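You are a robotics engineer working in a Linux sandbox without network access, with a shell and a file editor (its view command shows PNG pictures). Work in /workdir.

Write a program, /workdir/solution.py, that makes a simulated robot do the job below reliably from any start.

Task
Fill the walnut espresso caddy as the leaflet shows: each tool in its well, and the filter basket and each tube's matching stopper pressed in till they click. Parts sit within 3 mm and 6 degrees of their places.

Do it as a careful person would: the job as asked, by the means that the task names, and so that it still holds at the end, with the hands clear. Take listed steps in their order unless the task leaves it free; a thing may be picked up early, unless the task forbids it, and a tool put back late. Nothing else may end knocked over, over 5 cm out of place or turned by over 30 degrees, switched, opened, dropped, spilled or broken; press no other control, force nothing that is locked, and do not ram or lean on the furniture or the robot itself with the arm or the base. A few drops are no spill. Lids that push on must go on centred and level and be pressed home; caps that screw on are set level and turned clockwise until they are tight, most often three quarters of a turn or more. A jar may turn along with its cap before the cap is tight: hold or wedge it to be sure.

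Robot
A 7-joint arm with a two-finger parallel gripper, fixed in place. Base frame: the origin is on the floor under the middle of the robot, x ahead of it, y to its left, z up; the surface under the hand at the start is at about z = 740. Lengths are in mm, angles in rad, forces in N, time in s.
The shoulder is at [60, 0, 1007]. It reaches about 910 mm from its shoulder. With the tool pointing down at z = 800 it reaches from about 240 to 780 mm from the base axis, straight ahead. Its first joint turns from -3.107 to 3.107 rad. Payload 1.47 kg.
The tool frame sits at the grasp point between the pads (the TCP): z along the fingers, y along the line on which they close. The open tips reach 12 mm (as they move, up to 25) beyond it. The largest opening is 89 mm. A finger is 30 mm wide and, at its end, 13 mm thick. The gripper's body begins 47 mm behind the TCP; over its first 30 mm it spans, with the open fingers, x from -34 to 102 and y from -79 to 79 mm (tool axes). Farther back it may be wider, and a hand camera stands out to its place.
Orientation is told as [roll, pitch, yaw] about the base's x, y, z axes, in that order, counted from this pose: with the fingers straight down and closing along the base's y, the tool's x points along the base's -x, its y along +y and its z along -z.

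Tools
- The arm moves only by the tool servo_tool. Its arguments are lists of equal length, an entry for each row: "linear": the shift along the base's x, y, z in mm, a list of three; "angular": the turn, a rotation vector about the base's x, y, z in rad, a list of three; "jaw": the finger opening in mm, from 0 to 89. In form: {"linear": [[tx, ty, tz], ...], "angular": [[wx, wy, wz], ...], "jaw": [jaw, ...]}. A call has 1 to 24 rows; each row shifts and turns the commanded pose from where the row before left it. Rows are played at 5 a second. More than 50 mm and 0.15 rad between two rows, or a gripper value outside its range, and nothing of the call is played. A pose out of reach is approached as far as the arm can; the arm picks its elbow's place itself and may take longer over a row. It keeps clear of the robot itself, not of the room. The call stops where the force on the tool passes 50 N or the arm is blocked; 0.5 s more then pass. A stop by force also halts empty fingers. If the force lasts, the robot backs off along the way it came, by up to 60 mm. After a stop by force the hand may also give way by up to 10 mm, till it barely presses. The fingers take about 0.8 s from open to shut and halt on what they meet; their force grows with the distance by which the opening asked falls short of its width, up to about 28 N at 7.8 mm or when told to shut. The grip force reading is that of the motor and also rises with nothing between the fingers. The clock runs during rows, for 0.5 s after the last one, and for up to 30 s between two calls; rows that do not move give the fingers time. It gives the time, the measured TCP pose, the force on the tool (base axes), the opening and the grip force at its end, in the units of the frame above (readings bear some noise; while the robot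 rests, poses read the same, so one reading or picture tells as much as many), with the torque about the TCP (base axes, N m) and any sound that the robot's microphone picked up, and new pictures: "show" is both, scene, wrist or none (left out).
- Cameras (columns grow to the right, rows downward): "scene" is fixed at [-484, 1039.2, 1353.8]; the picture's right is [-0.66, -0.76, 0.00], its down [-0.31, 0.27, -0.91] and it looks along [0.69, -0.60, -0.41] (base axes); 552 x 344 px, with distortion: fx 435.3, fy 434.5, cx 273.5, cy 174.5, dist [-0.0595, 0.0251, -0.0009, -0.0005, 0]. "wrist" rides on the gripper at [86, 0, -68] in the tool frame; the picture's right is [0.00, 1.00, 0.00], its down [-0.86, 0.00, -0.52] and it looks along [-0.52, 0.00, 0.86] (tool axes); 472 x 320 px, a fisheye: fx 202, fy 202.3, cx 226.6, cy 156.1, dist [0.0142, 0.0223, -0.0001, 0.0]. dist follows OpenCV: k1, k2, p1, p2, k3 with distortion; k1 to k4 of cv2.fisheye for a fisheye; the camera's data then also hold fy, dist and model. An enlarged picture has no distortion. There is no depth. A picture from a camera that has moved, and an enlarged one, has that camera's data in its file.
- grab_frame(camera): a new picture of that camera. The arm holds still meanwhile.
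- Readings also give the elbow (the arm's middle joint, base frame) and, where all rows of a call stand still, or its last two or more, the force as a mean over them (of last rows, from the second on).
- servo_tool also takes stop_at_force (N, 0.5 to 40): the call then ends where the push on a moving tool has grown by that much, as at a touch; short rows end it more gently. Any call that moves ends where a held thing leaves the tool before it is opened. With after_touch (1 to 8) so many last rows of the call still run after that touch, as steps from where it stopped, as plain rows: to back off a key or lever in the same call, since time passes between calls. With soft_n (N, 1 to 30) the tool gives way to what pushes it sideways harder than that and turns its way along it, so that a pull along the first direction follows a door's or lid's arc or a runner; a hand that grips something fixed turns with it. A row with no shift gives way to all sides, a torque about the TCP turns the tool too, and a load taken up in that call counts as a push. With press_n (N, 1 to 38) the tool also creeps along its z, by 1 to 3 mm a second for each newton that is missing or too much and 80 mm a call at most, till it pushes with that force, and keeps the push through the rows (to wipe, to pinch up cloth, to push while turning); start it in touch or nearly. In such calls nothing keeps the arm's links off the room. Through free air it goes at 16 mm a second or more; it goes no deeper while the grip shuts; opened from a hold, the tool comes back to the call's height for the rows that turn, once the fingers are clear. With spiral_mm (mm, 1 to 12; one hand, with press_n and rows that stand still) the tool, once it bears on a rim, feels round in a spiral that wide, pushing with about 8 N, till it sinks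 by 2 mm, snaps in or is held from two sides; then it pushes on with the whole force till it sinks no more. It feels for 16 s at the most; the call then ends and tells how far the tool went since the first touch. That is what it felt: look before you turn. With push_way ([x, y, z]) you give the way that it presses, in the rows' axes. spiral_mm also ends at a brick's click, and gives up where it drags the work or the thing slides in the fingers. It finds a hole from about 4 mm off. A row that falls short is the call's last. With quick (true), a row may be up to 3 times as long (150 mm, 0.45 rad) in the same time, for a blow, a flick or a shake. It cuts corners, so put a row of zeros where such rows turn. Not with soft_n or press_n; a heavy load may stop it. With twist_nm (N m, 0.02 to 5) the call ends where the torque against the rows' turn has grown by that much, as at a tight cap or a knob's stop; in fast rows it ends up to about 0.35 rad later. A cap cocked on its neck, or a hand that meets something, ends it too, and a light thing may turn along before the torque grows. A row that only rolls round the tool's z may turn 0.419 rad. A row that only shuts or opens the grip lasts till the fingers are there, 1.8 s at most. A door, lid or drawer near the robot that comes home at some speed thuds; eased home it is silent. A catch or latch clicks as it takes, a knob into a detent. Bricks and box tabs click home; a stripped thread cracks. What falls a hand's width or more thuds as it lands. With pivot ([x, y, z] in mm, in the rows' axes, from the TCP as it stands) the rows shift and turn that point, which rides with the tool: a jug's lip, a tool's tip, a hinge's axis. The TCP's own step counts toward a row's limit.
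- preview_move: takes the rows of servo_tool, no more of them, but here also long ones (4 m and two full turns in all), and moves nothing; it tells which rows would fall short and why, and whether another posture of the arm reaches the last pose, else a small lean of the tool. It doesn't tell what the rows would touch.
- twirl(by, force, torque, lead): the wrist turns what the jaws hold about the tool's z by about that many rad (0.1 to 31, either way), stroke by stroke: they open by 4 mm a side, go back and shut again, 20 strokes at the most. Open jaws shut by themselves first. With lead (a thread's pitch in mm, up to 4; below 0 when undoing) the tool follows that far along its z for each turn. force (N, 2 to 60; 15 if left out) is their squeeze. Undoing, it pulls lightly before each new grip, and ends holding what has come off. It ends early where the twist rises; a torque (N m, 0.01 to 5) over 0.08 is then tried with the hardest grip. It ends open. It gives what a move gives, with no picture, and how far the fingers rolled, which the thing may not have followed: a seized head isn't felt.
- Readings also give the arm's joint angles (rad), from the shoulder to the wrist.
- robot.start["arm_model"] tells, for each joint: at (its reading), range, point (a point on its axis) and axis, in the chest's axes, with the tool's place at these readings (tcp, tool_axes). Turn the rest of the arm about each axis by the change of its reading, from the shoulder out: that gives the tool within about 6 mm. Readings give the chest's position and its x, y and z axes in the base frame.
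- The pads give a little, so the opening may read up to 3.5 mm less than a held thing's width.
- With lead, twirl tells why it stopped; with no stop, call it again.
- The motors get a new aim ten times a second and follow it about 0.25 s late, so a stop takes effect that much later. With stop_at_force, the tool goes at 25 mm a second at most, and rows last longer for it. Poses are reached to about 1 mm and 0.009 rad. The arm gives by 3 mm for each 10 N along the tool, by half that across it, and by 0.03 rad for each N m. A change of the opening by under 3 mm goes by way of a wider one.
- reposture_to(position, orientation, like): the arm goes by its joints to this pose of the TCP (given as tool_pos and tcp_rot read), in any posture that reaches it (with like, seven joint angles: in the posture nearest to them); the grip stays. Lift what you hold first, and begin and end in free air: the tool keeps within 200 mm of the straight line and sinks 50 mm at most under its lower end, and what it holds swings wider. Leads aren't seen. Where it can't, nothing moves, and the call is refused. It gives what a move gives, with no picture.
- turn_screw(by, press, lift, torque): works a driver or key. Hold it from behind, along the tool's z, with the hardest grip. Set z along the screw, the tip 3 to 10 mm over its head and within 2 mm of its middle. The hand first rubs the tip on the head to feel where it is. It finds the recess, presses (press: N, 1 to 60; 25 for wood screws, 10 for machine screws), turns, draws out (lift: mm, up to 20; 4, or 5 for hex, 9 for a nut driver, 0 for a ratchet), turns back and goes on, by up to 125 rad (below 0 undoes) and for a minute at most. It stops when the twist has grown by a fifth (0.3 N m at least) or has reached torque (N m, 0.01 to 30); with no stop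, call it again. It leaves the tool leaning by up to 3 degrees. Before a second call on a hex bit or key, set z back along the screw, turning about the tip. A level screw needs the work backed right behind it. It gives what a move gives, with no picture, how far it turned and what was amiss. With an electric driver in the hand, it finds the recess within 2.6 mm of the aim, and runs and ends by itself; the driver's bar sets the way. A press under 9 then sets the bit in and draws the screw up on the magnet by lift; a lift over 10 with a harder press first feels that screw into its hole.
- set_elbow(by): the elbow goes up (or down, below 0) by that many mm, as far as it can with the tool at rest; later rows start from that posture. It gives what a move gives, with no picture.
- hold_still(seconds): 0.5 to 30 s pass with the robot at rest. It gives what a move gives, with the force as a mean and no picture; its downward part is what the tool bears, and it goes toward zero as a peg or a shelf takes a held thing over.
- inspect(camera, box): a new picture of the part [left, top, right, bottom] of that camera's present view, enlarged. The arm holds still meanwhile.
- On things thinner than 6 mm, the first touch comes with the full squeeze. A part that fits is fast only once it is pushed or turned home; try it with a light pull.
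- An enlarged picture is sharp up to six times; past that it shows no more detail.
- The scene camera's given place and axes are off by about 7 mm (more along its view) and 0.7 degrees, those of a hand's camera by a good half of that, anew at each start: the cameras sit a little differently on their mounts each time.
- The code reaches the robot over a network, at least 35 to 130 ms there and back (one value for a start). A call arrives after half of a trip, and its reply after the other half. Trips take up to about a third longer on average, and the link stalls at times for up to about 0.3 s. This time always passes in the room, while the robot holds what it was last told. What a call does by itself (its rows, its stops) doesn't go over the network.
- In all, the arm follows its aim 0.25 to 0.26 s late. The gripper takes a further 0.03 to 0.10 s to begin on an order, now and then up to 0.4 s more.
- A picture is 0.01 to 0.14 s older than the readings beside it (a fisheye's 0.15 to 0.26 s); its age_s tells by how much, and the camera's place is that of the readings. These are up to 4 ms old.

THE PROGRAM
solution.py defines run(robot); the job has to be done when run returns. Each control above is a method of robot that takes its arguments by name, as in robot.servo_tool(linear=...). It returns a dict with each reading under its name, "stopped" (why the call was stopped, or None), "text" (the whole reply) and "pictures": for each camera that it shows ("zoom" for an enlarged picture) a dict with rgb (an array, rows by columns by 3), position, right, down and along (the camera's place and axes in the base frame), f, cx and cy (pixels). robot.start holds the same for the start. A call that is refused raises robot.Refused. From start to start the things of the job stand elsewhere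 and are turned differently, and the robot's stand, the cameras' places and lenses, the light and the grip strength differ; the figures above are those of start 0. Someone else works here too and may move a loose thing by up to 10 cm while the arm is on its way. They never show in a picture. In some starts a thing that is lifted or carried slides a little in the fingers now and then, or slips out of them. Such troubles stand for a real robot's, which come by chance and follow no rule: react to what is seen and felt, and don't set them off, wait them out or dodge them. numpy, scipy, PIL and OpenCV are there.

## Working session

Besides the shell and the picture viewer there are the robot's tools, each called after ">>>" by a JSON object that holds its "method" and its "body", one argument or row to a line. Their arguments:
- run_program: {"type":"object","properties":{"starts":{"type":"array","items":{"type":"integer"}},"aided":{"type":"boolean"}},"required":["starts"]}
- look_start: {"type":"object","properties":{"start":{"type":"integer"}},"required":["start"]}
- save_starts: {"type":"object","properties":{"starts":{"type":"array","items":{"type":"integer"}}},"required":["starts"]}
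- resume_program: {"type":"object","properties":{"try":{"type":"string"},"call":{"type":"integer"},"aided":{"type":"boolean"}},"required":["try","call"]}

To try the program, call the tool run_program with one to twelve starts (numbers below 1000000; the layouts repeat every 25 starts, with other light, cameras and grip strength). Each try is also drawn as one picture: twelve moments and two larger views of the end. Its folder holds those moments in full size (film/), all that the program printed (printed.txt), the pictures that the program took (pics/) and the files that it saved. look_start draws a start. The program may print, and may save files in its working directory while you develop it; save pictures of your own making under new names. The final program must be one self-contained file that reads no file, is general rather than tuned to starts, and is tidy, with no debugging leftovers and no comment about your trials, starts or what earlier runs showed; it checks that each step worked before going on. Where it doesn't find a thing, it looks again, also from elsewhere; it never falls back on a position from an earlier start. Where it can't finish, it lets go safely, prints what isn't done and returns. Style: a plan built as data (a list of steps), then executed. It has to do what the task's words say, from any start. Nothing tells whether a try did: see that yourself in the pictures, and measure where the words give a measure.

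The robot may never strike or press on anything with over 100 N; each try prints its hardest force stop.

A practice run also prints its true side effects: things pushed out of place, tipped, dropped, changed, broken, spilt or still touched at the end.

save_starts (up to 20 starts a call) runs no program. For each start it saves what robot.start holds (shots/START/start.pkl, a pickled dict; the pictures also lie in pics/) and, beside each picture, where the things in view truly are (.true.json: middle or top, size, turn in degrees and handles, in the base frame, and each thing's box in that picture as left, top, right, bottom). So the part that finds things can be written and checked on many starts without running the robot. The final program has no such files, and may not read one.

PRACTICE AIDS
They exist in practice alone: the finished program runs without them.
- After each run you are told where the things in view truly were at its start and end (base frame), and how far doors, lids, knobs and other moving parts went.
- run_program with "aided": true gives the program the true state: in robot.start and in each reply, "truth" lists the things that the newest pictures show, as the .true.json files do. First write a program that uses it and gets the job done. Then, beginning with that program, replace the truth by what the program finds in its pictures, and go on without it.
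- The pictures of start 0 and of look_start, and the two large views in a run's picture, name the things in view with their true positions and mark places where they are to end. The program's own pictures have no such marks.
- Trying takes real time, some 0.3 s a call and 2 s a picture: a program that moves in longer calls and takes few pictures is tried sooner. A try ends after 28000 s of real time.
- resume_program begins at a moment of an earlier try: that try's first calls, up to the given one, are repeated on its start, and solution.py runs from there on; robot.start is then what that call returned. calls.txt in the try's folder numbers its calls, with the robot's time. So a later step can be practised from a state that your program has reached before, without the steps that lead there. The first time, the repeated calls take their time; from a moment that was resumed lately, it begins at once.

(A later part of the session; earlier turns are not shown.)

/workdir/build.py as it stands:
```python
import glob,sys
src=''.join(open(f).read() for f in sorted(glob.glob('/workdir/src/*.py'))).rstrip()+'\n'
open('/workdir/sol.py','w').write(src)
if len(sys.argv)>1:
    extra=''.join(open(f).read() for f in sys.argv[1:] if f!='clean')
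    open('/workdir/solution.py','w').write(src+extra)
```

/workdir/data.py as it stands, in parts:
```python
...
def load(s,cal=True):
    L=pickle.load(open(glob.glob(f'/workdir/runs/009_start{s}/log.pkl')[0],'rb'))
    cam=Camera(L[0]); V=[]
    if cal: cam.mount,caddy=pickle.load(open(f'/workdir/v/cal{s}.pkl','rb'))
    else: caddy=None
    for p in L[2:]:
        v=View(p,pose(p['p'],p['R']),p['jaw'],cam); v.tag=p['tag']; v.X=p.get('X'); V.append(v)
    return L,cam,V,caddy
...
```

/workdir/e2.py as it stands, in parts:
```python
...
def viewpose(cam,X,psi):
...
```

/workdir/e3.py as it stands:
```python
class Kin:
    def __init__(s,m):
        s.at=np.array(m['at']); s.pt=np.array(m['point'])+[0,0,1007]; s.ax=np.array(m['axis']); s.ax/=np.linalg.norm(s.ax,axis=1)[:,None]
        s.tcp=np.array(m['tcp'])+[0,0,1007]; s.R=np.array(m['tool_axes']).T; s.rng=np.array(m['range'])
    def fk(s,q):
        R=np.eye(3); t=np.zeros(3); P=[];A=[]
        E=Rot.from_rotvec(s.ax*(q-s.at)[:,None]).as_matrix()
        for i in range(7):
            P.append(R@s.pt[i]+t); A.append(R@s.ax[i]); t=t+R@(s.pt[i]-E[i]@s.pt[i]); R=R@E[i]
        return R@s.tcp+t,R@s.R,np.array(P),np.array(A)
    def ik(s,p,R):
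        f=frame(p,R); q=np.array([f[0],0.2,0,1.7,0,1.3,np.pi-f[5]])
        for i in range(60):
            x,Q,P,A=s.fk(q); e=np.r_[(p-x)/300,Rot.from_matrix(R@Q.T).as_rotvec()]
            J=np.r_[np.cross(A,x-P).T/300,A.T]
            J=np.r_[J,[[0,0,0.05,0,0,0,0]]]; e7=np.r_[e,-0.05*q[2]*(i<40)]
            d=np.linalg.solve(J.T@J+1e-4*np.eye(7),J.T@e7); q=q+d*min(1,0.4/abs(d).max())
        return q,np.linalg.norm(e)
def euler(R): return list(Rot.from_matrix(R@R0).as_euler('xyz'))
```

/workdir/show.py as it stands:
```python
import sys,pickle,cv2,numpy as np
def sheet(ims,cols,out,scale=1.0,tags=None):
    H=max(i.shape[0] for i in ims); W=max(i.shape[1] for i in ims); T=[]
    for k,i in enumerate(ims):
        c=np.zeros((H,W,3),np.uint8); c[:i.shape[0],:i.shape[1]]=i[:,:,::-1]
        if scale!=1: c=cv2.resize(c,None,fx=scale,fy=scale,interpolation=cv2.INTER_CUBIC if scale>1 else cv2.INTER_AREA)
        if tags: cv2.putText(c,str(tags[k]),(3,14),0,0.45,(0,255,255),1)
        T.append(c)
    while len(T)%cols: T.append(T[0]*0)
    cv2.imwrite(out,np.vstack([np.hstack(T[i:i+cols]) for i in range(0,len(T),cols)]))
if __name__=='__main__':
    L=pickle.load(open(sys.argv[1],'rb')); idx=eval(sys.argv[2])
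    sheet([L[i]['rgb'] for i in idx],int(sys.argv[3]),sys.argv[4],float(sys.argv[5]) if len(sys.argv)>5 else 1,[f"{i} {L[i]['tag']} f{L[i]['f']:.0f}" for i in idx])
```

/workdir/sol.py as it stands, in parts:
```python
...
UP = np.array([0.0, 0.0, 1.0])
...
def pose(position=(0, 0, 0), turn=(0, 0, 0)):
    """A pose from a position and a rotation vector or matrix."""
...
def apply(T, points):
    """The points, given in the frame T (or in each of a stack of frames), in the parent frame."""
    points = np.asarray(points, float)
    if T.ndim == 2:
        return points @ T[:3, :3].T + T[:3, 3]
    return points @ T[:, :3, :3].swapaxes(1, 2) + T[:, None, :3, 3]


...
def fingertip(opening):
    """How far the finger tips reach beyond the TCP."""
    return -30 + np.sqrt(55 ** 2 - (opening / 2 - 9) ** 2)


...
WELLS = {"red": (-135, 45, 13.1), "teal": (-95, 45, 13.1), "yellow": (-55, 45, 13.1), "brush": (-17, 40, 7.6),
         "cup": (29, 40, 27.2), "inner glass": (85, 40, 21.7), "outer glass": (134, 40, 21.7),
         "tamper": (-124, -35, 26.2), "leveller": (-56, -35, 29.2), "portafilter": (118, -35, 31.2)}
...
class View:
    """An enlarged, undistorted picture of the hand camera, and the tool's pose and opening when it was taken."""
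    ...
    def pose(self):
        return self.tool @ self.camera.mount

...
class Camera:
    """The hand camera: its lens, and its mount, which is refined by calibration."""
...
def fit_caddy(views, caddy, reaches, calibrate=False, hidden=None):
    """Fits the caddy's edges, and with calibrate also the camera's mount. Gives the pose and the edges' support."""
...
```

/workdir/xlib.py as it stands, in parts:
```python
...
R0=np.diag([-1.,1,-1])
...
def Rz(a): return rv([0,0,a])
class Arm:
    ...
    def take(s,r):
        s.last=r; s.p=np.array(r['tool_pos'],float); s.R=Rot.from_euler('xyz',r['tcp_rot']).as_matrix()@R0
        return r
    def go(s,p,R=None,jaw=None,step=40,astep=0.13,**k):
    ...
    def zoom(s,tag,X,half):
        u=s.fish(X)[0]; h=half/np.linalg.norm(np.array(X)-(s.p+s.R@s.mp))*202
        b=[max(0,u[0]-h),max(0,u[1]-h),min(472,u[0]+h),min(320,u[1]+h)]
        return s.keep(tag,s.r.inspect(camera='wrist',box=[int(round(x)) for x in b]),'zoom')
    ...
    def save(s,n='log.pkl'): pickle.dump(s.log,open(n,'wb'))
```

View /workdir/v/a.png

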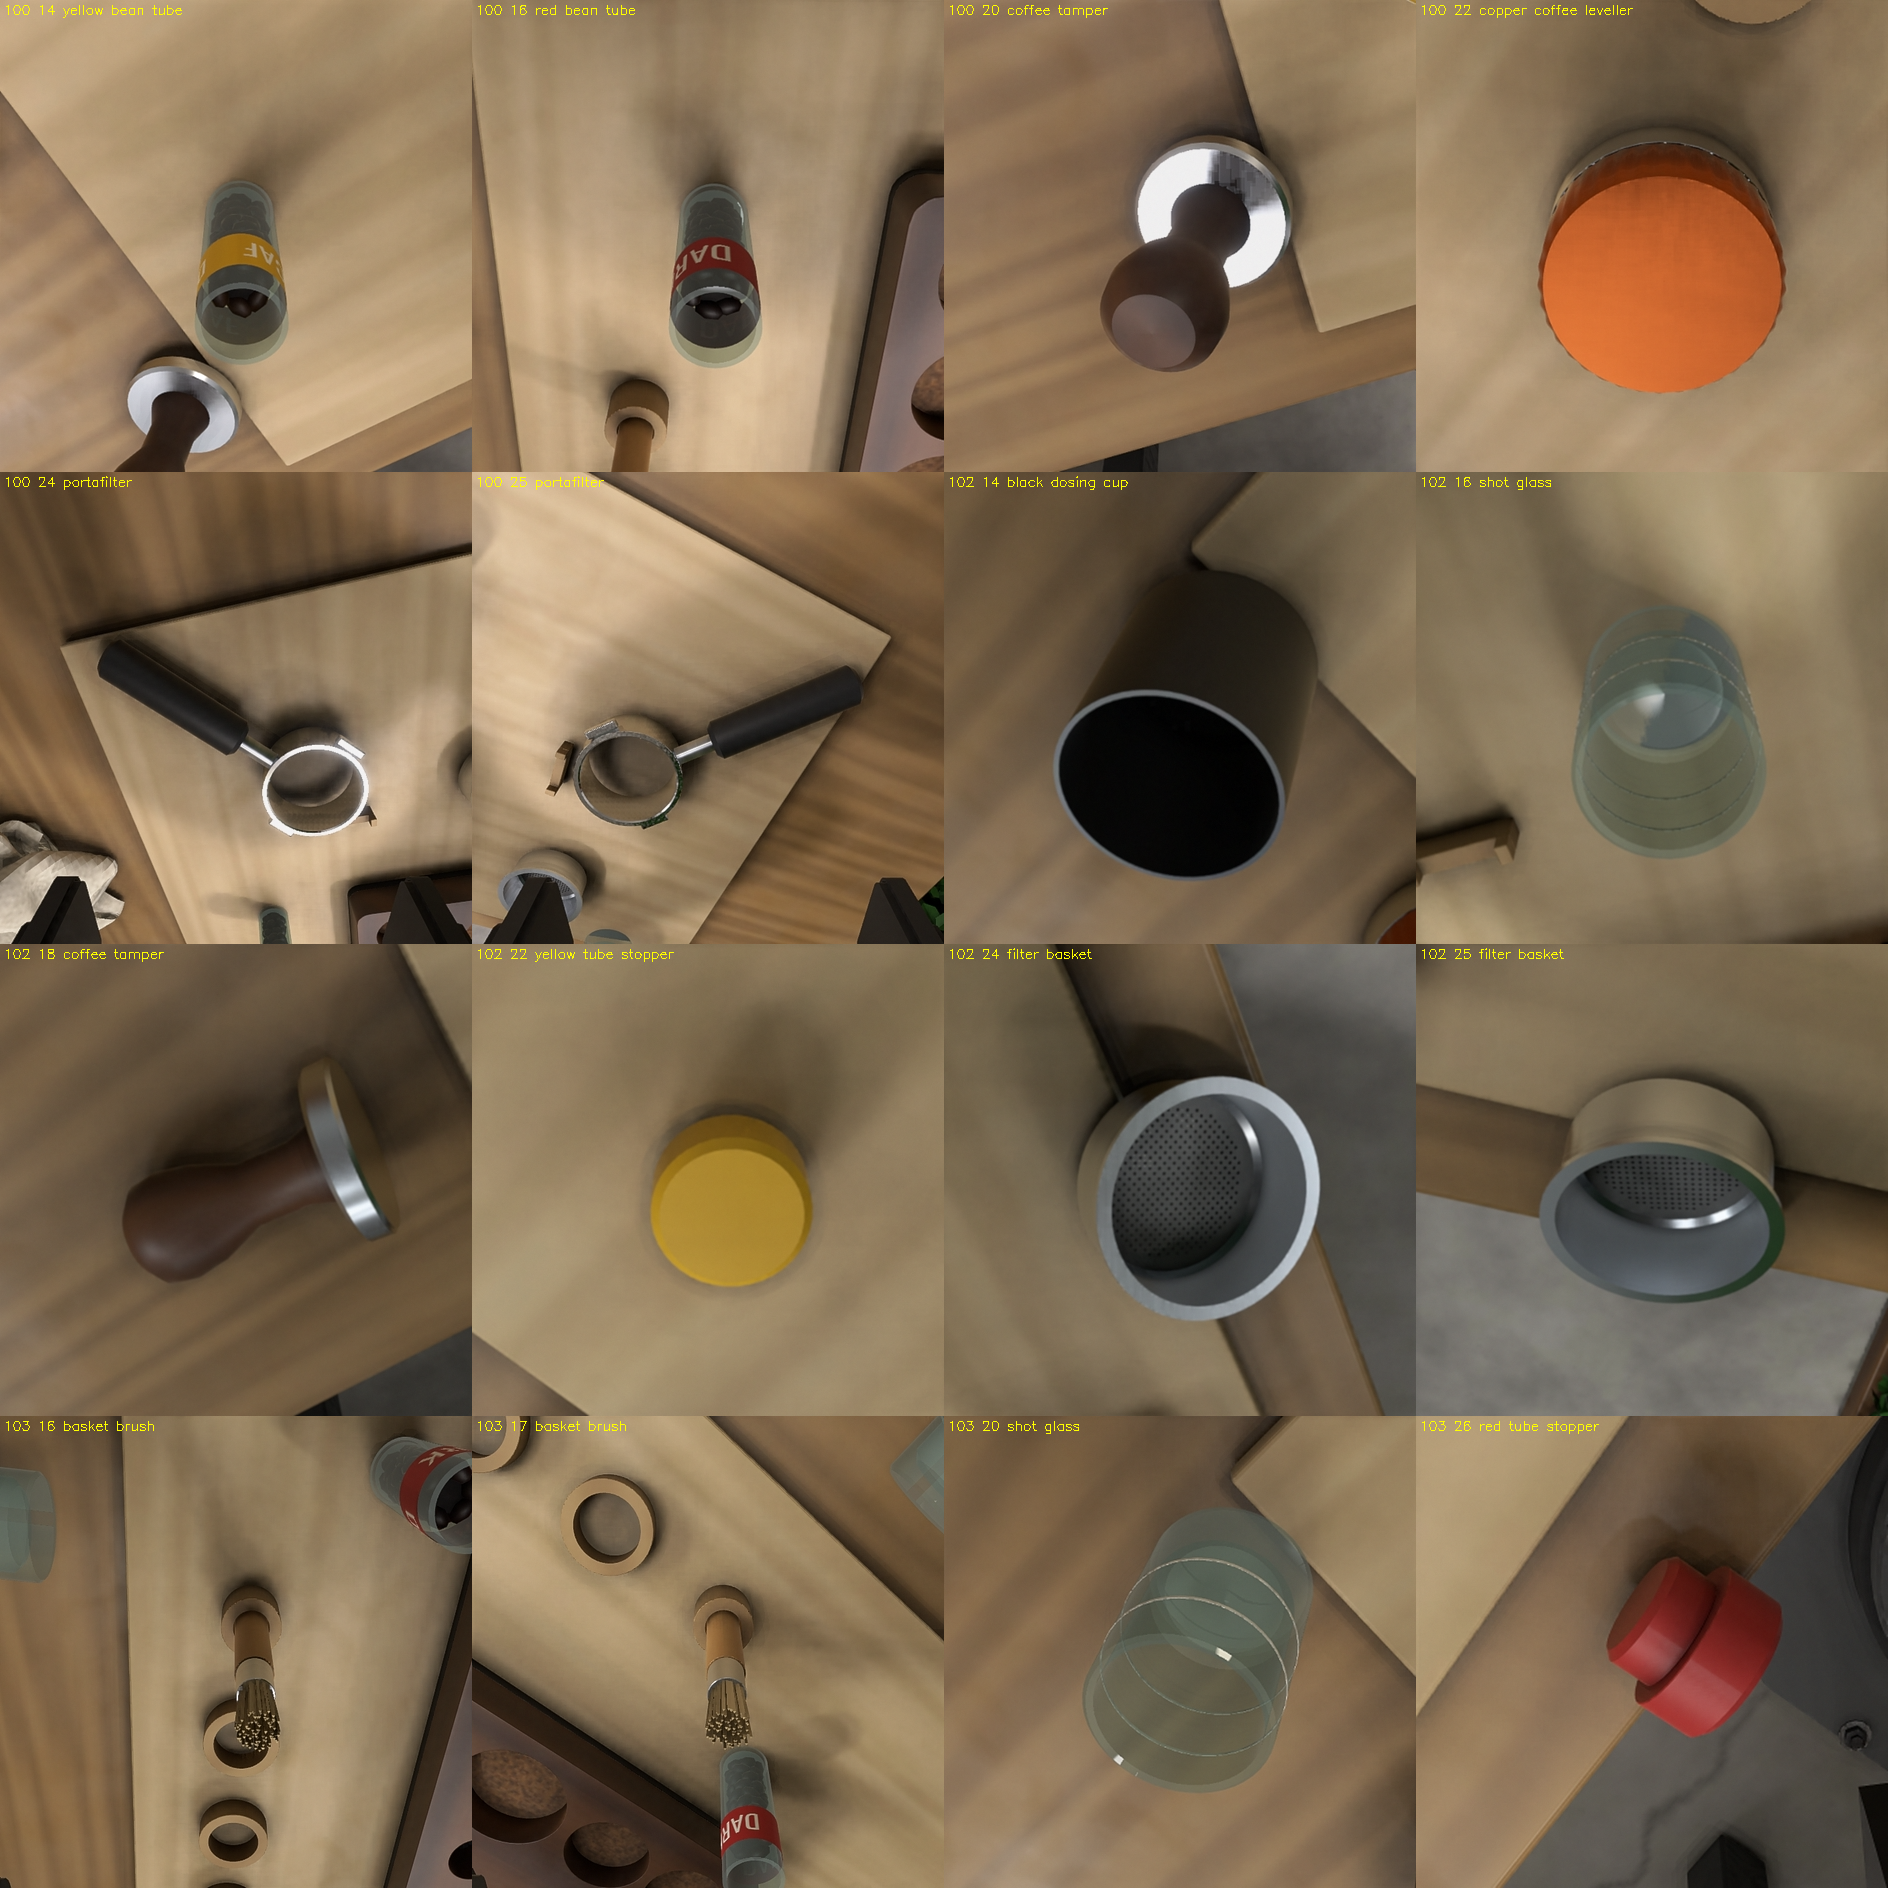

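```bash
cd /workdir && cat > p1.py <<'EOF'
def run(robot):
    a=Arm(robot); K=Kin(robot.start['arm_model'])
    b=[t for t in robot.start['truth'] if 'brush' in t['name']][0]
    Rc=Rz(np.radians(b['yaw'])); C=np.array(b['centre'])-Rc@[55,167,0]; C[2]=0
    W=lambda x,y,z: C+Rc@[x,y,z]
    def goto(p,R):
        q,e=K.ik(p,R)
        a.take(robot.reposture_to(position=list(p),orientation=euler(R),like=list(q)))
        a.take(robot.hold_still(seconds=0.5))
    cam=Camera(robot.start['pictures']['wrist']); V=[]; T={}
    for c,psi,X in [((-110,-40,1060),1.6,0),((110,-40,1060),4.6,0),((100,60,1060),2.2,0),((-130,120,1060),4.2,0),((-300,60,1090),3.14,-300),((250,60,1090),3.14,250)]:
        p,R=viewpose(W(*c),W(X,0 if X==0 else 60,781),psi); goto(p,R); v=a.zoom('cal',W(X,0 if X==0 else 60,781),160 if X==0 else 220)
        V.append(View(v,pose(a.p,a.R),89,cam))
        for t in v['truth']: T[(t['name'],tuple(t['centre']))]=t
    CC,sup=fit_caddy(V,pose((*C[:2],782),UP*np.radians(b['yaw'])),[12,8,5,3,2,1.5,1.5],True)
    print('caddy',CC[:3,3]-C,sup); off=CC[:3,3]-C; off[2]=0
    pickle.dump((cam.mount,CC),open('cal.pkl','wb'))
    T=list(T.values())
    def find(n):
        t=[t for t in T if n in t['name']][0]; T.remove(t); return t
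    def info(tag,r): print('  ',tag,'p',(Rc.T@(a.p-CC[:3,3])).round(1),'F',r['wrist_force'],'M',r['moment'],'w',r['grip_width'],r['finger_force'],r['stopped'],{k:r[k] for k in r if k not in robot.start and k not in('stopped','text')})
    yaw=np.radians(b['yaw'])
    def orient(p,yw,mod=np.pi):
        az=np.arctan2(p[1],p[0]-60); psi=(yw-az)%mod
        psi=min([psi+k*mod for k in range(-1,3)],key=lambda x:abs(x-np.pi)); return Rz(az+psi)@R0
    jobs=[('red bean','red',85,25,70,0),('teal bean','teal',85,25,70,0),('red tube st','red',21,27,11,0),('teal tube st','teal',21,27,11,0),('brush','brush',108,14,50,0),('cup','cup',58,53,35,0),('glass','inner glass',56,42,35,0),('glass','outer glass',56,42,35,0),
      ('tamper','tamper',74,30,50,0),('leveller','leveller',34,57,22,0),('portaf','portafilter',34,22,0,0),('basket','portafilter',26,59,18,0)]
    for n,w,h,d,tipz,_ in jobs:
        t=find(n); print(n,t); X=np.array(t['centre'])+off; X[2]-=0.8; foot=X[2]-h/2
        tip=fingertip(d); G=apply(CC,[*WELLS[w][:2],0]); R=orient(G,yaw); Rp=R
        if 'bean' in n: tipz=45
        p=np.r_[X[:2],foot+tipz+tip]; low=tipz+tip
        if 'porta' in n:
            ang=np.radians(t['yaw']); e=np.array([np.cos(ang),np.sin(ang),0]); print('dir',e)
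            goto(X+[0,0,200],orient(X,ang)); a.zoom('porta',X,110)
            e=-e
            Rp=orient(X,ang); p=X+e*5+[0,0,12]; head=X-e*53.5
            G=G+Rc@[-58.5,0,0]; R=Rz(yaw-ang)@Rp; low=p[2]-752
        a.go(a.p,jaw=min(d+24,89)); goto(p+[0,0,130],Rp); info('down',a.go(p,Rp,stop_at_force=8))
        info('shut',a.go(a.p,Rp,jaw=0)); info('lift',a.go(a.p+[0,0,1000-a.p[2]],Rp)); a.take(robot.hold_still(seconds=0.5)); info('hold',a.last)
        a.zoom('held '+n,a.p+a.R[:,2]*(low-h/2),h/2+15)
        top=low+(85-20 if ' st' in n else 25 if 'basket' in n else 0)
        goto(G+[0,0,max(top+60,170)],R); a.go(G+[0,0,top+8],R); a.take(robot.hold_still(seconds=0.5)); a.zoom('over '+n,G+[0,0,top-low],45); info('over',a.last)
        r=a.go(a.p-[0,0,45],R,step=3,stop_at_force=5); info('touch',r); print('   foot',round(a.p[2]-low-CC[2,3],1))
        if ' st' in n or 'basket' in n:
            for f in (8,14,20,28,36):
                r=a.take(robot.servo_tool(linear=[[0,0,0]]*6,angular=[[0,0,0]]*6,jaw=[0]*6,press_n=f)); info('press %d'%f,r)
                if 'click' in r['text']: print(r['text']); break
        else:
            r=a.take(robot.servo_tool(linear=[[0,0,0]]*6,angular=[[0,0,0]]*6,jaw=[0]*6,press_n=10,spiral_mm=3)); info('spiral',r); print(r['text'][:500]); print('   foot',round(a.p[2]-low-CC[2,3],1))
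        info('open',a.go(a.p,R,jaw=d+12)); a.go(a.p+[0,0,1000-a.p[2]],R); a.take(robot.hold_still(seconds=0.5))
        v=a.zoom('done '+n,G,70); print([(t['centre'],t['tilt']) for t in v['truth'] if n in t['name']],G.round(1))
        a.save()
EOF
python3 build.py xlib.py e2.py e3.py p1.py; grep -n "^def \|^class " solution.py | awk -F'[ (]' '{print $2}' | sort | uniq -d; python3 -c "
import pickle
TR=pickle.load(open('TR.pkl','rb'))
for t in TR[7]['things']: print(t['name'],t['q'].round(),t.get('yaw'))"
```

```text
yellow bean tube [139. 185. 794.] 27.0
red bean tube [-308.  244.  782.] 136.0
teal bean tube [282. 172. 794.] 153.0
basket brush [ 55. 167. 806.] -45.0
black dosing cup [-207.  -69.  781.] 30.0
shot glass [-277.  -93.  780.] 146.0
shot glass [218. 150. 780.] -31.0
coffee tamper [-214.  184.  789.] 35.0
copper coffee leveller [-417.   67.  757.] -6.0
portafilter [340.  47. 766.] -32.0
yellow tube stopper [ 41. 115. 762.] 102.0
red tube stopper [-390.  222.  752.] 22.0
teal tube stopper [-298.   90.  762.] -81.0
filter basket [334. -56. 765.] 49.0
walnut espresso caddy [ -0.   0. 774.] -45.0
espresso caddy board [  1.  62. 756.] -45.0
```

>>> {"method": "run_program", "body": {
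  "starts": [7],
  "aided": true
}}

```text
start 7: the program ran to its end; ended at 491 s after 261 calls; force stops 0; side effects: none; picture: runs/010_start7/film.png
truly, at the start (base frame, mm): yellow bean tube middle [661.0, 196.0, 794.0], turned 27.0 degrees; red bean tube middle [387.0, 554.0, 782.0], turned 136.0 degrees; teal bean tube middle [753.0, 86.0, 794.0], turned 153.0 degrees; basket brush middle [589.0, 243.0, 806.0], turned -45.0 degrees; black dosing cup middle [237.0, 261.0, 781.0], turned 30.0 degrees; shot glass middle [171.0, 294.0, 780.0], turned 146.0 degrees; shot glass middle [692.0, 116.0, 780.0], turned -31.0 degrees; coffee tamper middle [411.0, 445.0, 789.0], turned 35.0 degrees; copper coffee leveller middle [185.0, 506.0, 757.0], turned -6.0 degrees; portafilter middle [706.0, -43.0, 766.0], turned -32.0 degrees; yellow tube stopper middle [542.0, 216.0, 762.0], turned 102.0 degrees; red tube stopper middle [313.0, 597.0, 752.0], turned 22.0 degrees; teal tube stopper middle [285.0, 438.0, 762.0], turned -81.0 degrees; filter basket middle [629.0, -112.0, 765.0], turned 49.0 degrees; walnut espresso caddy middle [432.0, 164.0, 774.0], turned -45.0 degrees; espresso caddy board middle [476.0, 207.0, 756.0], turned -45.0 degrees
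truly, at the end (base frame, mm): yellow bean tube middle [661.0, 196.0, 794.0], turned 27.0 degrees; red bean tube middle [366.0, 290.0, 800.0], turned 142.0 degrees; teal bean tube middle [395.0, 262.0, 800.0], turned 154.0 degrees; basket brush middle [448.0, 204.0, 812.0], turned -44.0 degrees; black dosing cup middle [480.0, 172.0, 791.0], turned 30.0 degrees; shot glass middle [521.0, 132.0, 794.0], turned 149.0 degrees; shot glass middle [555.0, 98.0, 794.0], turned -28.0 degrees; coffee tamper middle [318.0, 226.0, 807.0], turned 35.0 degrees; copper coffee leveller middle [367.0, 178.0, 787.0], turned -6.0 degrees; portafilter middle [453.0, 94.0, 789.0], turned -45.0 degrees; yellow tube stopper middle [542.0, 217.0, 762.0], turned 102.0 degrees; red tube stopper middle [366.0, 290.0, 845.0], turned 22.0 degrees; teal tube stopper middle [395.0, 262.0, 845.0], turned -76.0 degrees; filter basket middle [490.0, 56.0, 794.0], turned 49.0 degrees; walnut espresso caddy middle [432.0, 164.0, 774.0], turned -45.0 degrees; espresso caddy board middle [476.0, 207.0, 756.0], turned -45.0 degrees
ut the tool's z of": [2.967, -4.189]}
   shut p [335.4 -55.3  10.3] F [0.5, -0.2, -0.8] M [-0.04, -0.01, -0.03] w 58.8 27.6 None {"joints allow a turn about the tool's z of": [2.967, -4.189]}
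   lift p [332.9 -54.3 216.6] F [0.2, 0.1, -1.7] M [0.01, 0.08, 0.0] w 58.8 27.9 None {"joints allow a turn about the tool's z of": [2.618, -3.84]}
   hold p [333.  -54.1 217. ] F [-0.5, -0.1, 0.0] M [-0.01, -0.02, 0.0] w 58.8 28.1 None {'mean force': [-0.16, -0.06, -0.09]}
   over p [118.7 -35.6  73.4] F [0.1, 0.5, -0.1] M [0.03, 0.0, 0.0] w 58.8 28.0 None {'mean force': [-0.01, -0.22, -0.04]}
STOP stopped in row 12: the force on the tool changed by as much as was asked; the commanded pose now lies on the row's line, as far along as the tool got
   touch p [117.9 -34.5  43.5] F [0.2, 0.4, 2.0] M [0.04, 0.0, 0.0] w 58.8 27.5 stopped in row 12: the force on the tool changed by as much as was asked; the commanded pose now lies on the row's line, as far along as the tool got {"joints allow a turn about the tool's z of": [2.094, -4.014], 'stopped in row 12': "the force on the tool changed by as much as was asked; the commanded pose now lies on the row's line, as far along as the tool got"}
   foot 4.5
   press 8 p [118.8 -33.6  42.7] F [-2.4, -0.3, 8.7] M [-0.09, 0.14, 0.0] w 58.8 28.0 None {'mean force': [-1.51, -0.33, 6.7], "joints allow a turn about the tool's z of": [2.094, -4.014]}
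   press 14 p [118.9 -33.6  42.7] F [-3.0, -0.6, 13.1] M [-0.12, 0.21, -0.04] w 58.8 27.8 None {'mean force': [-3.91, -1.06, 12.96], "joints allow a turn about the tool's z of": [2.094, -4.014]}
   press 20 p [119.1 -33.3  42.7] F [-4.9, -0.5, 18.0] M [-0.13, 0.28, -0.02] w 58.8 27.8 None {'mean force': [-5.94, -0.55, 18.77], "joints allow a turn about the tool's z of": [2.094, -4.014]}
   press 28 p [119.1 -33.2  42.6] F [-9.2, -0.3, 27.0] M [-0.17, 0.44, -0.04] w 58.8 27.9 None {'mean force': [-9.52, -0.34, 27.0], "joints allow a turn about the tool's z of": [2.094, -4.014]}
   press 36 p [119.3 -32.9  42.6] F [-14.0, -0.7, 35.2] M [-0.21, 0.56, -0.02] w 58.8 28.3 None {'mean force': [-13.57, -0.62, 34.97], "joints allow a turn about the tool's z of": [2.094, -4.712]}
   open p [119.8 -34.7  33.5] F [-4.2, -2.0, 15.6] M [-0.42, 0.52, 0.07] w 73.7 10.9 None {"joints allow a turn about the tool's z of": [2.094, -4.014]}
STOP stopped in row 3: the held thing left the tool; the commanded pose is now the measured one
[([448.0, 204.0, 812.0], 0), ([490.0, 56.0, 794.0], 1)] [490.9  55.4 781.4]
```

```bash
cd /workdir && sed -e 's/{"joints allow[^]]*\]//; s/stopped in row \([0-9]*\): the force on.*/STOPF\1/; s/"joints allow[^]]*\]//' runs/010_start7/printed.txt | grep -v "^STOP\|  down\|  lift\|  over" | cut -c1-330 | awk 'NR<62 || /^porta/,0' | head -120; python3 show.py runs/010_start7/log.pkl "[6,7,12,13,14,18,19,21,22,25,31,34,37,38,40,41]" 4 v/a.png
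```

```text
caddy [ 2.06257275e-02 -2.85601848e-01  7.81405655e+02] 0.798056865724342
red bean {'name': 'red bean tube', 'centre': [387.0, 554.0, 782.0], 'size': [25.0, 25.0, 85.0], 'yaw': 136.0, 'tilt': 0, 'foot_top_z': [740.0, 825.0]}
   shut p [-306.5  244.    26.6] F [-0.4, 0.0, 0.2] M [-0.02, 0.01, 0.0] w 24.9 27.6 None }
   hold p [-307.7  242.6  218. ] F [-2.0, -0.4, -0.9] M [-0.03, -0.02, -0.01] w 24.9 27.4 None {'mean force': [0.19, -0.02, -0.88]}
   touch p [-134.6   44.9   44.5] F [1.6, -2.0, 1.0] M [-0.11, -0.09, -0.05] w 24.9 28.3 STOPF13
   foot -25.4
   spiral p [-135.1   41.9   44.9] F [8.2, 3.4, 7.4] M [0.15, -0.31, 0.02] w 24.9 27.9 None {'mean force': [1.39, -0.81, 7.27], , 'the tool went since the first touch': [-2.8, -2.1, 0.4]}
clock: 73.2
tool_pos: [366.1, 288.7, 826.3]
tcp_rot: [-0.042, 0.016, 2.411]
wrist_force: [8.2, 3.4, 7.4]
mean force: [1.39, -0.81, 7.27]
moment: [0.15, -0.31, 0.02]
grip_width: 24.9
finger_force: 27.9
joint angles: [0.777, 0.047, -0.017, 2.45, -0.019, 0.599, 1.506]
elbow: [107.8, 46.0, 1297.7]
joints allow a turn about the tool's z of: [1.571, -4.538]
the tool went since the first touch: [-2.8, -2.1, 0.4]
chest position: [0.3, 0.1, 1006.9]
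chest axes: [[1.0, 0.0, -0.0001], [0.0, 1.0, 0.0], [0.00
   foot -25.0
   open p [-136.8   36.5   40.7] F [2.6, 1.8, 3.3] M [0.11, -0.11, 0.0] w 37.7 2.1 None }
[([366.0, 290.0, 800.0], 0)] [368.2 290.7 781.4]
teal bean {'name': 'teal bean tube', 'centre': [753.0, 86.0, 794.0], 'size': [25.0, 25.0, 85.0], 'yaw': 153.0, 'tilt': 0, 'foot_top_z': [752.0, 837.0]}
   shut p [282.  171.9  39.4] F [-0.1, -0.1, 0.0] M [-0.01, 0.0, 0.01] w 24.9 28.4 None }
   hold p [282.5 169.7 169.6] F [-0.1, -0.2, -1.3] M [0.0, 0.0, 0.01] w 24.9 27.9 None {'mean force': [-0.36, 0.1, -0.35]}
   touch p [-95.3  43.7  67.6] F [-0.2, -0.8, -0.4] M [0.0, 0.0, 0.01] w 24.9 28.0 STOPF5
   foot -2.3
   spiral p [-94.   41.3  45.7] F [-0.5, 0.1, 0.8] M [-0.03, 0.03, -0.02] w 24.9 27.9 stopped in row 6: it sank and bears again, or is held from two sides; the commanded pose is now the measured one {'mean force': [-2.32, -1.55, 5.94], , 'the tool went since the first touch': [-1.1, -3.1, 0.3], 'stopped in row 6': 'it sank and b
clock: 111.5
tool_pos: [394.8, 259.2, 827.1]
tcp_rot: [-0.035, -0.026, 2.354]
wrist_force: [-0.5, 0.1, 0.8]
mean force: [-2.32, -1.55, 5.94]
moment: [-0.03, 0.03, -0.02]
grip_width: 24.9
finger_force: 27.9
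joint angles: [0.649, 0.059, 0.0, 2.429, 0.052, 0.621, 1.395]
elbow: [114.1, 43.8, 1296.2]
joints allow a turn about the tool's z of: [1.571, -4.363]
the tool went since the first touch: [-1.1, -3.1, 0.3]
chest position: [0.2, 0.1, 1006.9]
chest axes: [[1.0, 0.0, 0.0], [0.0, 1.0, 0.0], [0.0, 0
   foot -24.2
   open p [-93.4  41.7  45.7] F [0.0, -0.1, -0.1] M [0.01, -0.03, 0.01] w 36.9 0.1 None }
[([395.0, 262.0, 800.0], 0)] [396.6 262.5 781.4]
red tube st {'name': 'red tube stopper', 'centre': [313.0, 597.0, 752.0], 'size': [27.0, 27.0, 21.0], 'yaw': 22.0, 'tilt': 9, 'foot_top_z': [739.0, 765.0]}
   shut p [-391.   221.3   -4.1] F [0.9, 0.1, 2.6] M [-0.01, 0.0, -0.01] w 27.2 27.8 None }
   hold p [-392.5  224.4  217. ] F [1.3, 0.1, -0.8] M [-0.03, -0.01, 0.01] w 27.2 27.3 None {'mean force': [0.2, 0.44, -0.27]}
   touch p [-136.2   45.1   90.4] F [0.1, -0.2, 0.3] M [0.01, 0.03, 0.02] w 27.2 27.9 STOPF9
   foot 54.6
   press 8 p [-136.6   46.5   89.8] F [-2.3, -0.7, 8.3] M [0.06, 0.12, -0.01] w 27.2 28.0 None {'mean force': [-1.51, 0.15, 6.85], }
   press 14 p [-136.3   46.4   89. ] F [-2.9, -1.7, 13.9] M [0.01, 0.18, -0.02] w 27.2 28.1 None {'mean force': [-3.0, -1.17, 12.88], , 'heard': 'snap'}
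   press 20 p [-136.3   46.7   88.9] F [-3.8, -2.3, 17.8] M [-0.08, 0.3, 0.01] w 27.2 28.1 None {'mean force': [-4.06, -2.78, 19.2], }
   press 28 p [-135.9   47.2   88.7] F [-6.4, -3.6, 26.5] M [-0.2, 0.4, 0.03] w 27.2 27.8 None {'mean force': [-5.9, -5.01, 26.76], }
   press 36 p [-134.7   48.4   88.2] F [-8.0, -6.3, 35.1] M [-0.28, 0.44, 0.0] w 27.2 28.2 None {'mean force': [-7.79, -6.71, 34.23], }
   open p [-135.4   44.9   69.2] F [0.3, 0.3, 0.3] M [0.02, 0.05, 0.05] w 38.7 0.1 None }
[([366.0, 289.0, 845.0], 0)] [368.2 290.7 781.4]
teal tube st {'name': 'teal tube stopper', 'centre': [285.0, 438.0, 762.0], 'size': [27.0, 27.0, 21.0], 'yaw': -81.0, 'tilt': 0, 'foot_top_z': [752.0, 773.0]}
   shut p [-301.    88.6    4.6] F [-0.1, -0.4, -0.2] M [0.04, -0.01, -0.03] w 27.0 28.1 None }
   hold p [-300.7   91.2  219.7] F [0.2, 0.7, 0.4] M [0.01, 0.02, 0.0] w 27.0 27.4 None {'mean force': [-0.13, 0.03, -0.19]}
   touch p [-93.5  44.9  95.4] F [-0.7, 0.0, 0.9] M [-0.01, -0.03, -0.01] w 26.8 28.0 STOPF7
   foot 59.6
   press 8 p [-93.8  45.6  95.4] F [-0.5, -0.6, 8.1] M [-0.08, -0.08, -0.02] w 26.8 28.4 None {'mean force': [0.19, -0.87, 6.9], }
   press 14 p [-93.6  46.5  95. ] F [0.7, -2.0, 13.0] M [-0.12, -0.09, -0.02] w 26.8 27.7 None {'mean force': [-0.82, -1.72, 13.28], }
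   press 20 p [-93.5  48.2  94.6] F [-1.1, -2.0, 18.5] M [-0.21, -0.06, -0.02] w 26.8 27.9 None {'mean force': [-1.07, -2.4, 18.48], }
   press 28 p [-94.5  49.3  92.1] F [-4.0, 0.3, 27.4] M [-0.04, -0.09, -0.02] w 26.8 27.6 None {'mean force': [-3.65, -1.7, 25.54], }
   press 36 p [-95.6  46.9  73.9] F [-5.2, -2.4, 22.0] M [-0.2, 0.4, -0.05] w 26.8 27.6 None {'mean force': [-7.81, -1.51, 26.36], , 'heard': 'snap'}
   open p [-93.8  43.5  62.3] F [-0.3, 0.2, -0.1] M [0.01, 0.01, 0.01] w 39.0 0.0 None }
[([395.0, 262.0, 845.0], 0)] [396.6 262.5 781.4]
brush {'name': 'basket brush', 'centre': [589.0, 243.0, 806.0], 'size': [14.0, 14.0, 108.0], 'yaw': -45.0, 'tilt': 0, 'foot_top_z': [752.0, 860.0]}
   shut p [ 55.6 167.7  45.9] F [-0.6, 0.4, 0.1] M [-0.01, -0.03, 0.01] w 14.1 27.5 None }
   hold p [ 56.4 165.7 216.8] F [0.2, 0.8, 0.0] M [0.02, -0.01, -0.02] w 14.1 28.0 None {'mean force': [0.09, 0.01, 0.36]}
   touch p [-16.6  39.7  75.1] F [-1.3, -0.6, 0.3] M [-0.02, -0.01, 0.0] w 14.1 28.4 STOPF5
   foot 0.1
   spiral p [-16.8  39.3  51.6] F [-0.4, 0.2, 1.0] M [-0.05, 0.03, -0.02] w 14.1 28.2 stopped in row 6: it sank and bears again, or is held from two sides; the commanded pose is now the measured one {'mean force': [-2.0, -0.62, 5.02], , 'the tool went since the first touch': [-0.6, -0.4, -23.3], 'stopped in row 6': 'it sank and 
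clock: 218.6
tool_pos: [448.0, 203.2, 833.0]
tcp_rot: [0.0, -0.004, 2.356]
wrist_force: [-0.4, 0.2, 1.0]
mean force: [-2.0, -0.62, 5.02]
moment: [-0.05, 0.03, -0.02]
grip_width: 14.1
finger_force: 28.2
joint angles: [0.449, 0.105, 0.033, 2.339, 0.0, 0.698, 1.267]
elbow: [133.8, 37.4, 1294.6]
joints allow a turn about the tool's z of: [1.745, -4.363]
the tool went since the first touch: [-0.6, -0.4, -23.3]
chest position: [0.2, 0.1, 1006.9]
chest axes: [[1.0, 0.0, 0.0], [0.0, 1.0, 0.0], [0.0, 0.0
   foot -23.4
   open p [-16.8  39.5  51.6] F [0.8, 0.4, -0.2] M [0.02, -0.03, -0.01] w 25.6 0.1 None }
[([447.0, 203.0, 812.0], 0)] [448.3 203.8 781.4]
cup {'name': 'black dosing cup', 'centre': [237.0, 261.0, 781.0], 'size': [53.0, 53.0, 58.0], 'yaw': 30.0, 'tilt': 0, 'foot_top_z': [752.0, 810.0]}
   shut p [-207.8  -69.4   25.6] F [0.6, -0.5, -0.9] M [0.02, -0.02, 0.0] w 52.8 28.2 None }
   hold p [-207.6  -68.6  218.9] F [0.5, -0.5, -0.2] M [0.04, 0.01, -0.01] w 52.8 28.0 None {'mean force': [0.16, -0.11, -0.7]}
   touch p [28.5 40.  55.3] F [-0.8, 0.4, 0.2] M [-0.01, 0.06, 0.0] w 52.8 28.0 STOPF6
   foot -1.8
   spiral p [27.6 39.3 35.8] F [-0.3, 0.8, 0.5] M [-0.03, 0.0, 0.0] w 52.8 27.8 stopped in row 6: it sank and bears again, or is held from two sides; the commanded pose is now the measured one {'mean force': [-1.56, 0.05, 3.93], , 'the tool went since the first touch': [-1.2, -0.2, -18.9], 'stopped in row 6': 'it sank and bears 
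clock: 248.1
tool_pos: [479.3, 171.8, 817.2]
tcp_rot: [0.0, -0.002, 2.349]
wrist_force: [-0.3, 0.8, 0.5]
mean force: [-1.56, 0.05, 3.93]
moment: [-0.03, 0.0, 0.0]
grip_width: 52.8
finger_force: 27.8
joint angles: [0.497, 0.183, -0.108, 2.293, 0.033, 0.665, 1.157]
elbow: [156.3, 45.0, 1284.0]
joints allow a turn about the tool's z of: [1.92, -4.363]
the tool went since the first touch: [-1.2, -0.2, -18.9]
chest position: [0.2, 0.1, 1006.9]
chest axes: [[1.0, 0.0, 0.0], [0.0, 1.0, 0.0], [0.0, 0.0,
   foot -21.3
   open p [28.5 39.3 34.7] F [0.4, 0.1, 0.2] M [-0.01, -0.01, -0.02] w 65.4 0.1 None }
[([480.0, 171.0, 791.0], 0)] [480.8 171.4 781.4]
glass {'name': 'shot glass', 'centre': [171.0, 294.0, 780.0], 'size': [42.0, 42.0, 56.0], 'yaw': 146.0, 'tilt': 0, 'foot_top_z': [752.0, 808.0]}
   shut p [-276.1  -92.5   29.5] F [0.1, -0.7, 2.2] M [-0.06, 0.02, 0.0] w 42.0 27.8 None }
   hold p [-275.2  -93.8  216.3] F [0.3, 1.4, 0.0] M [0.0, -0.01, 0.0] w 42.0 27.5 None {'mean force': [0.07, -0.22, -0.69]}
```

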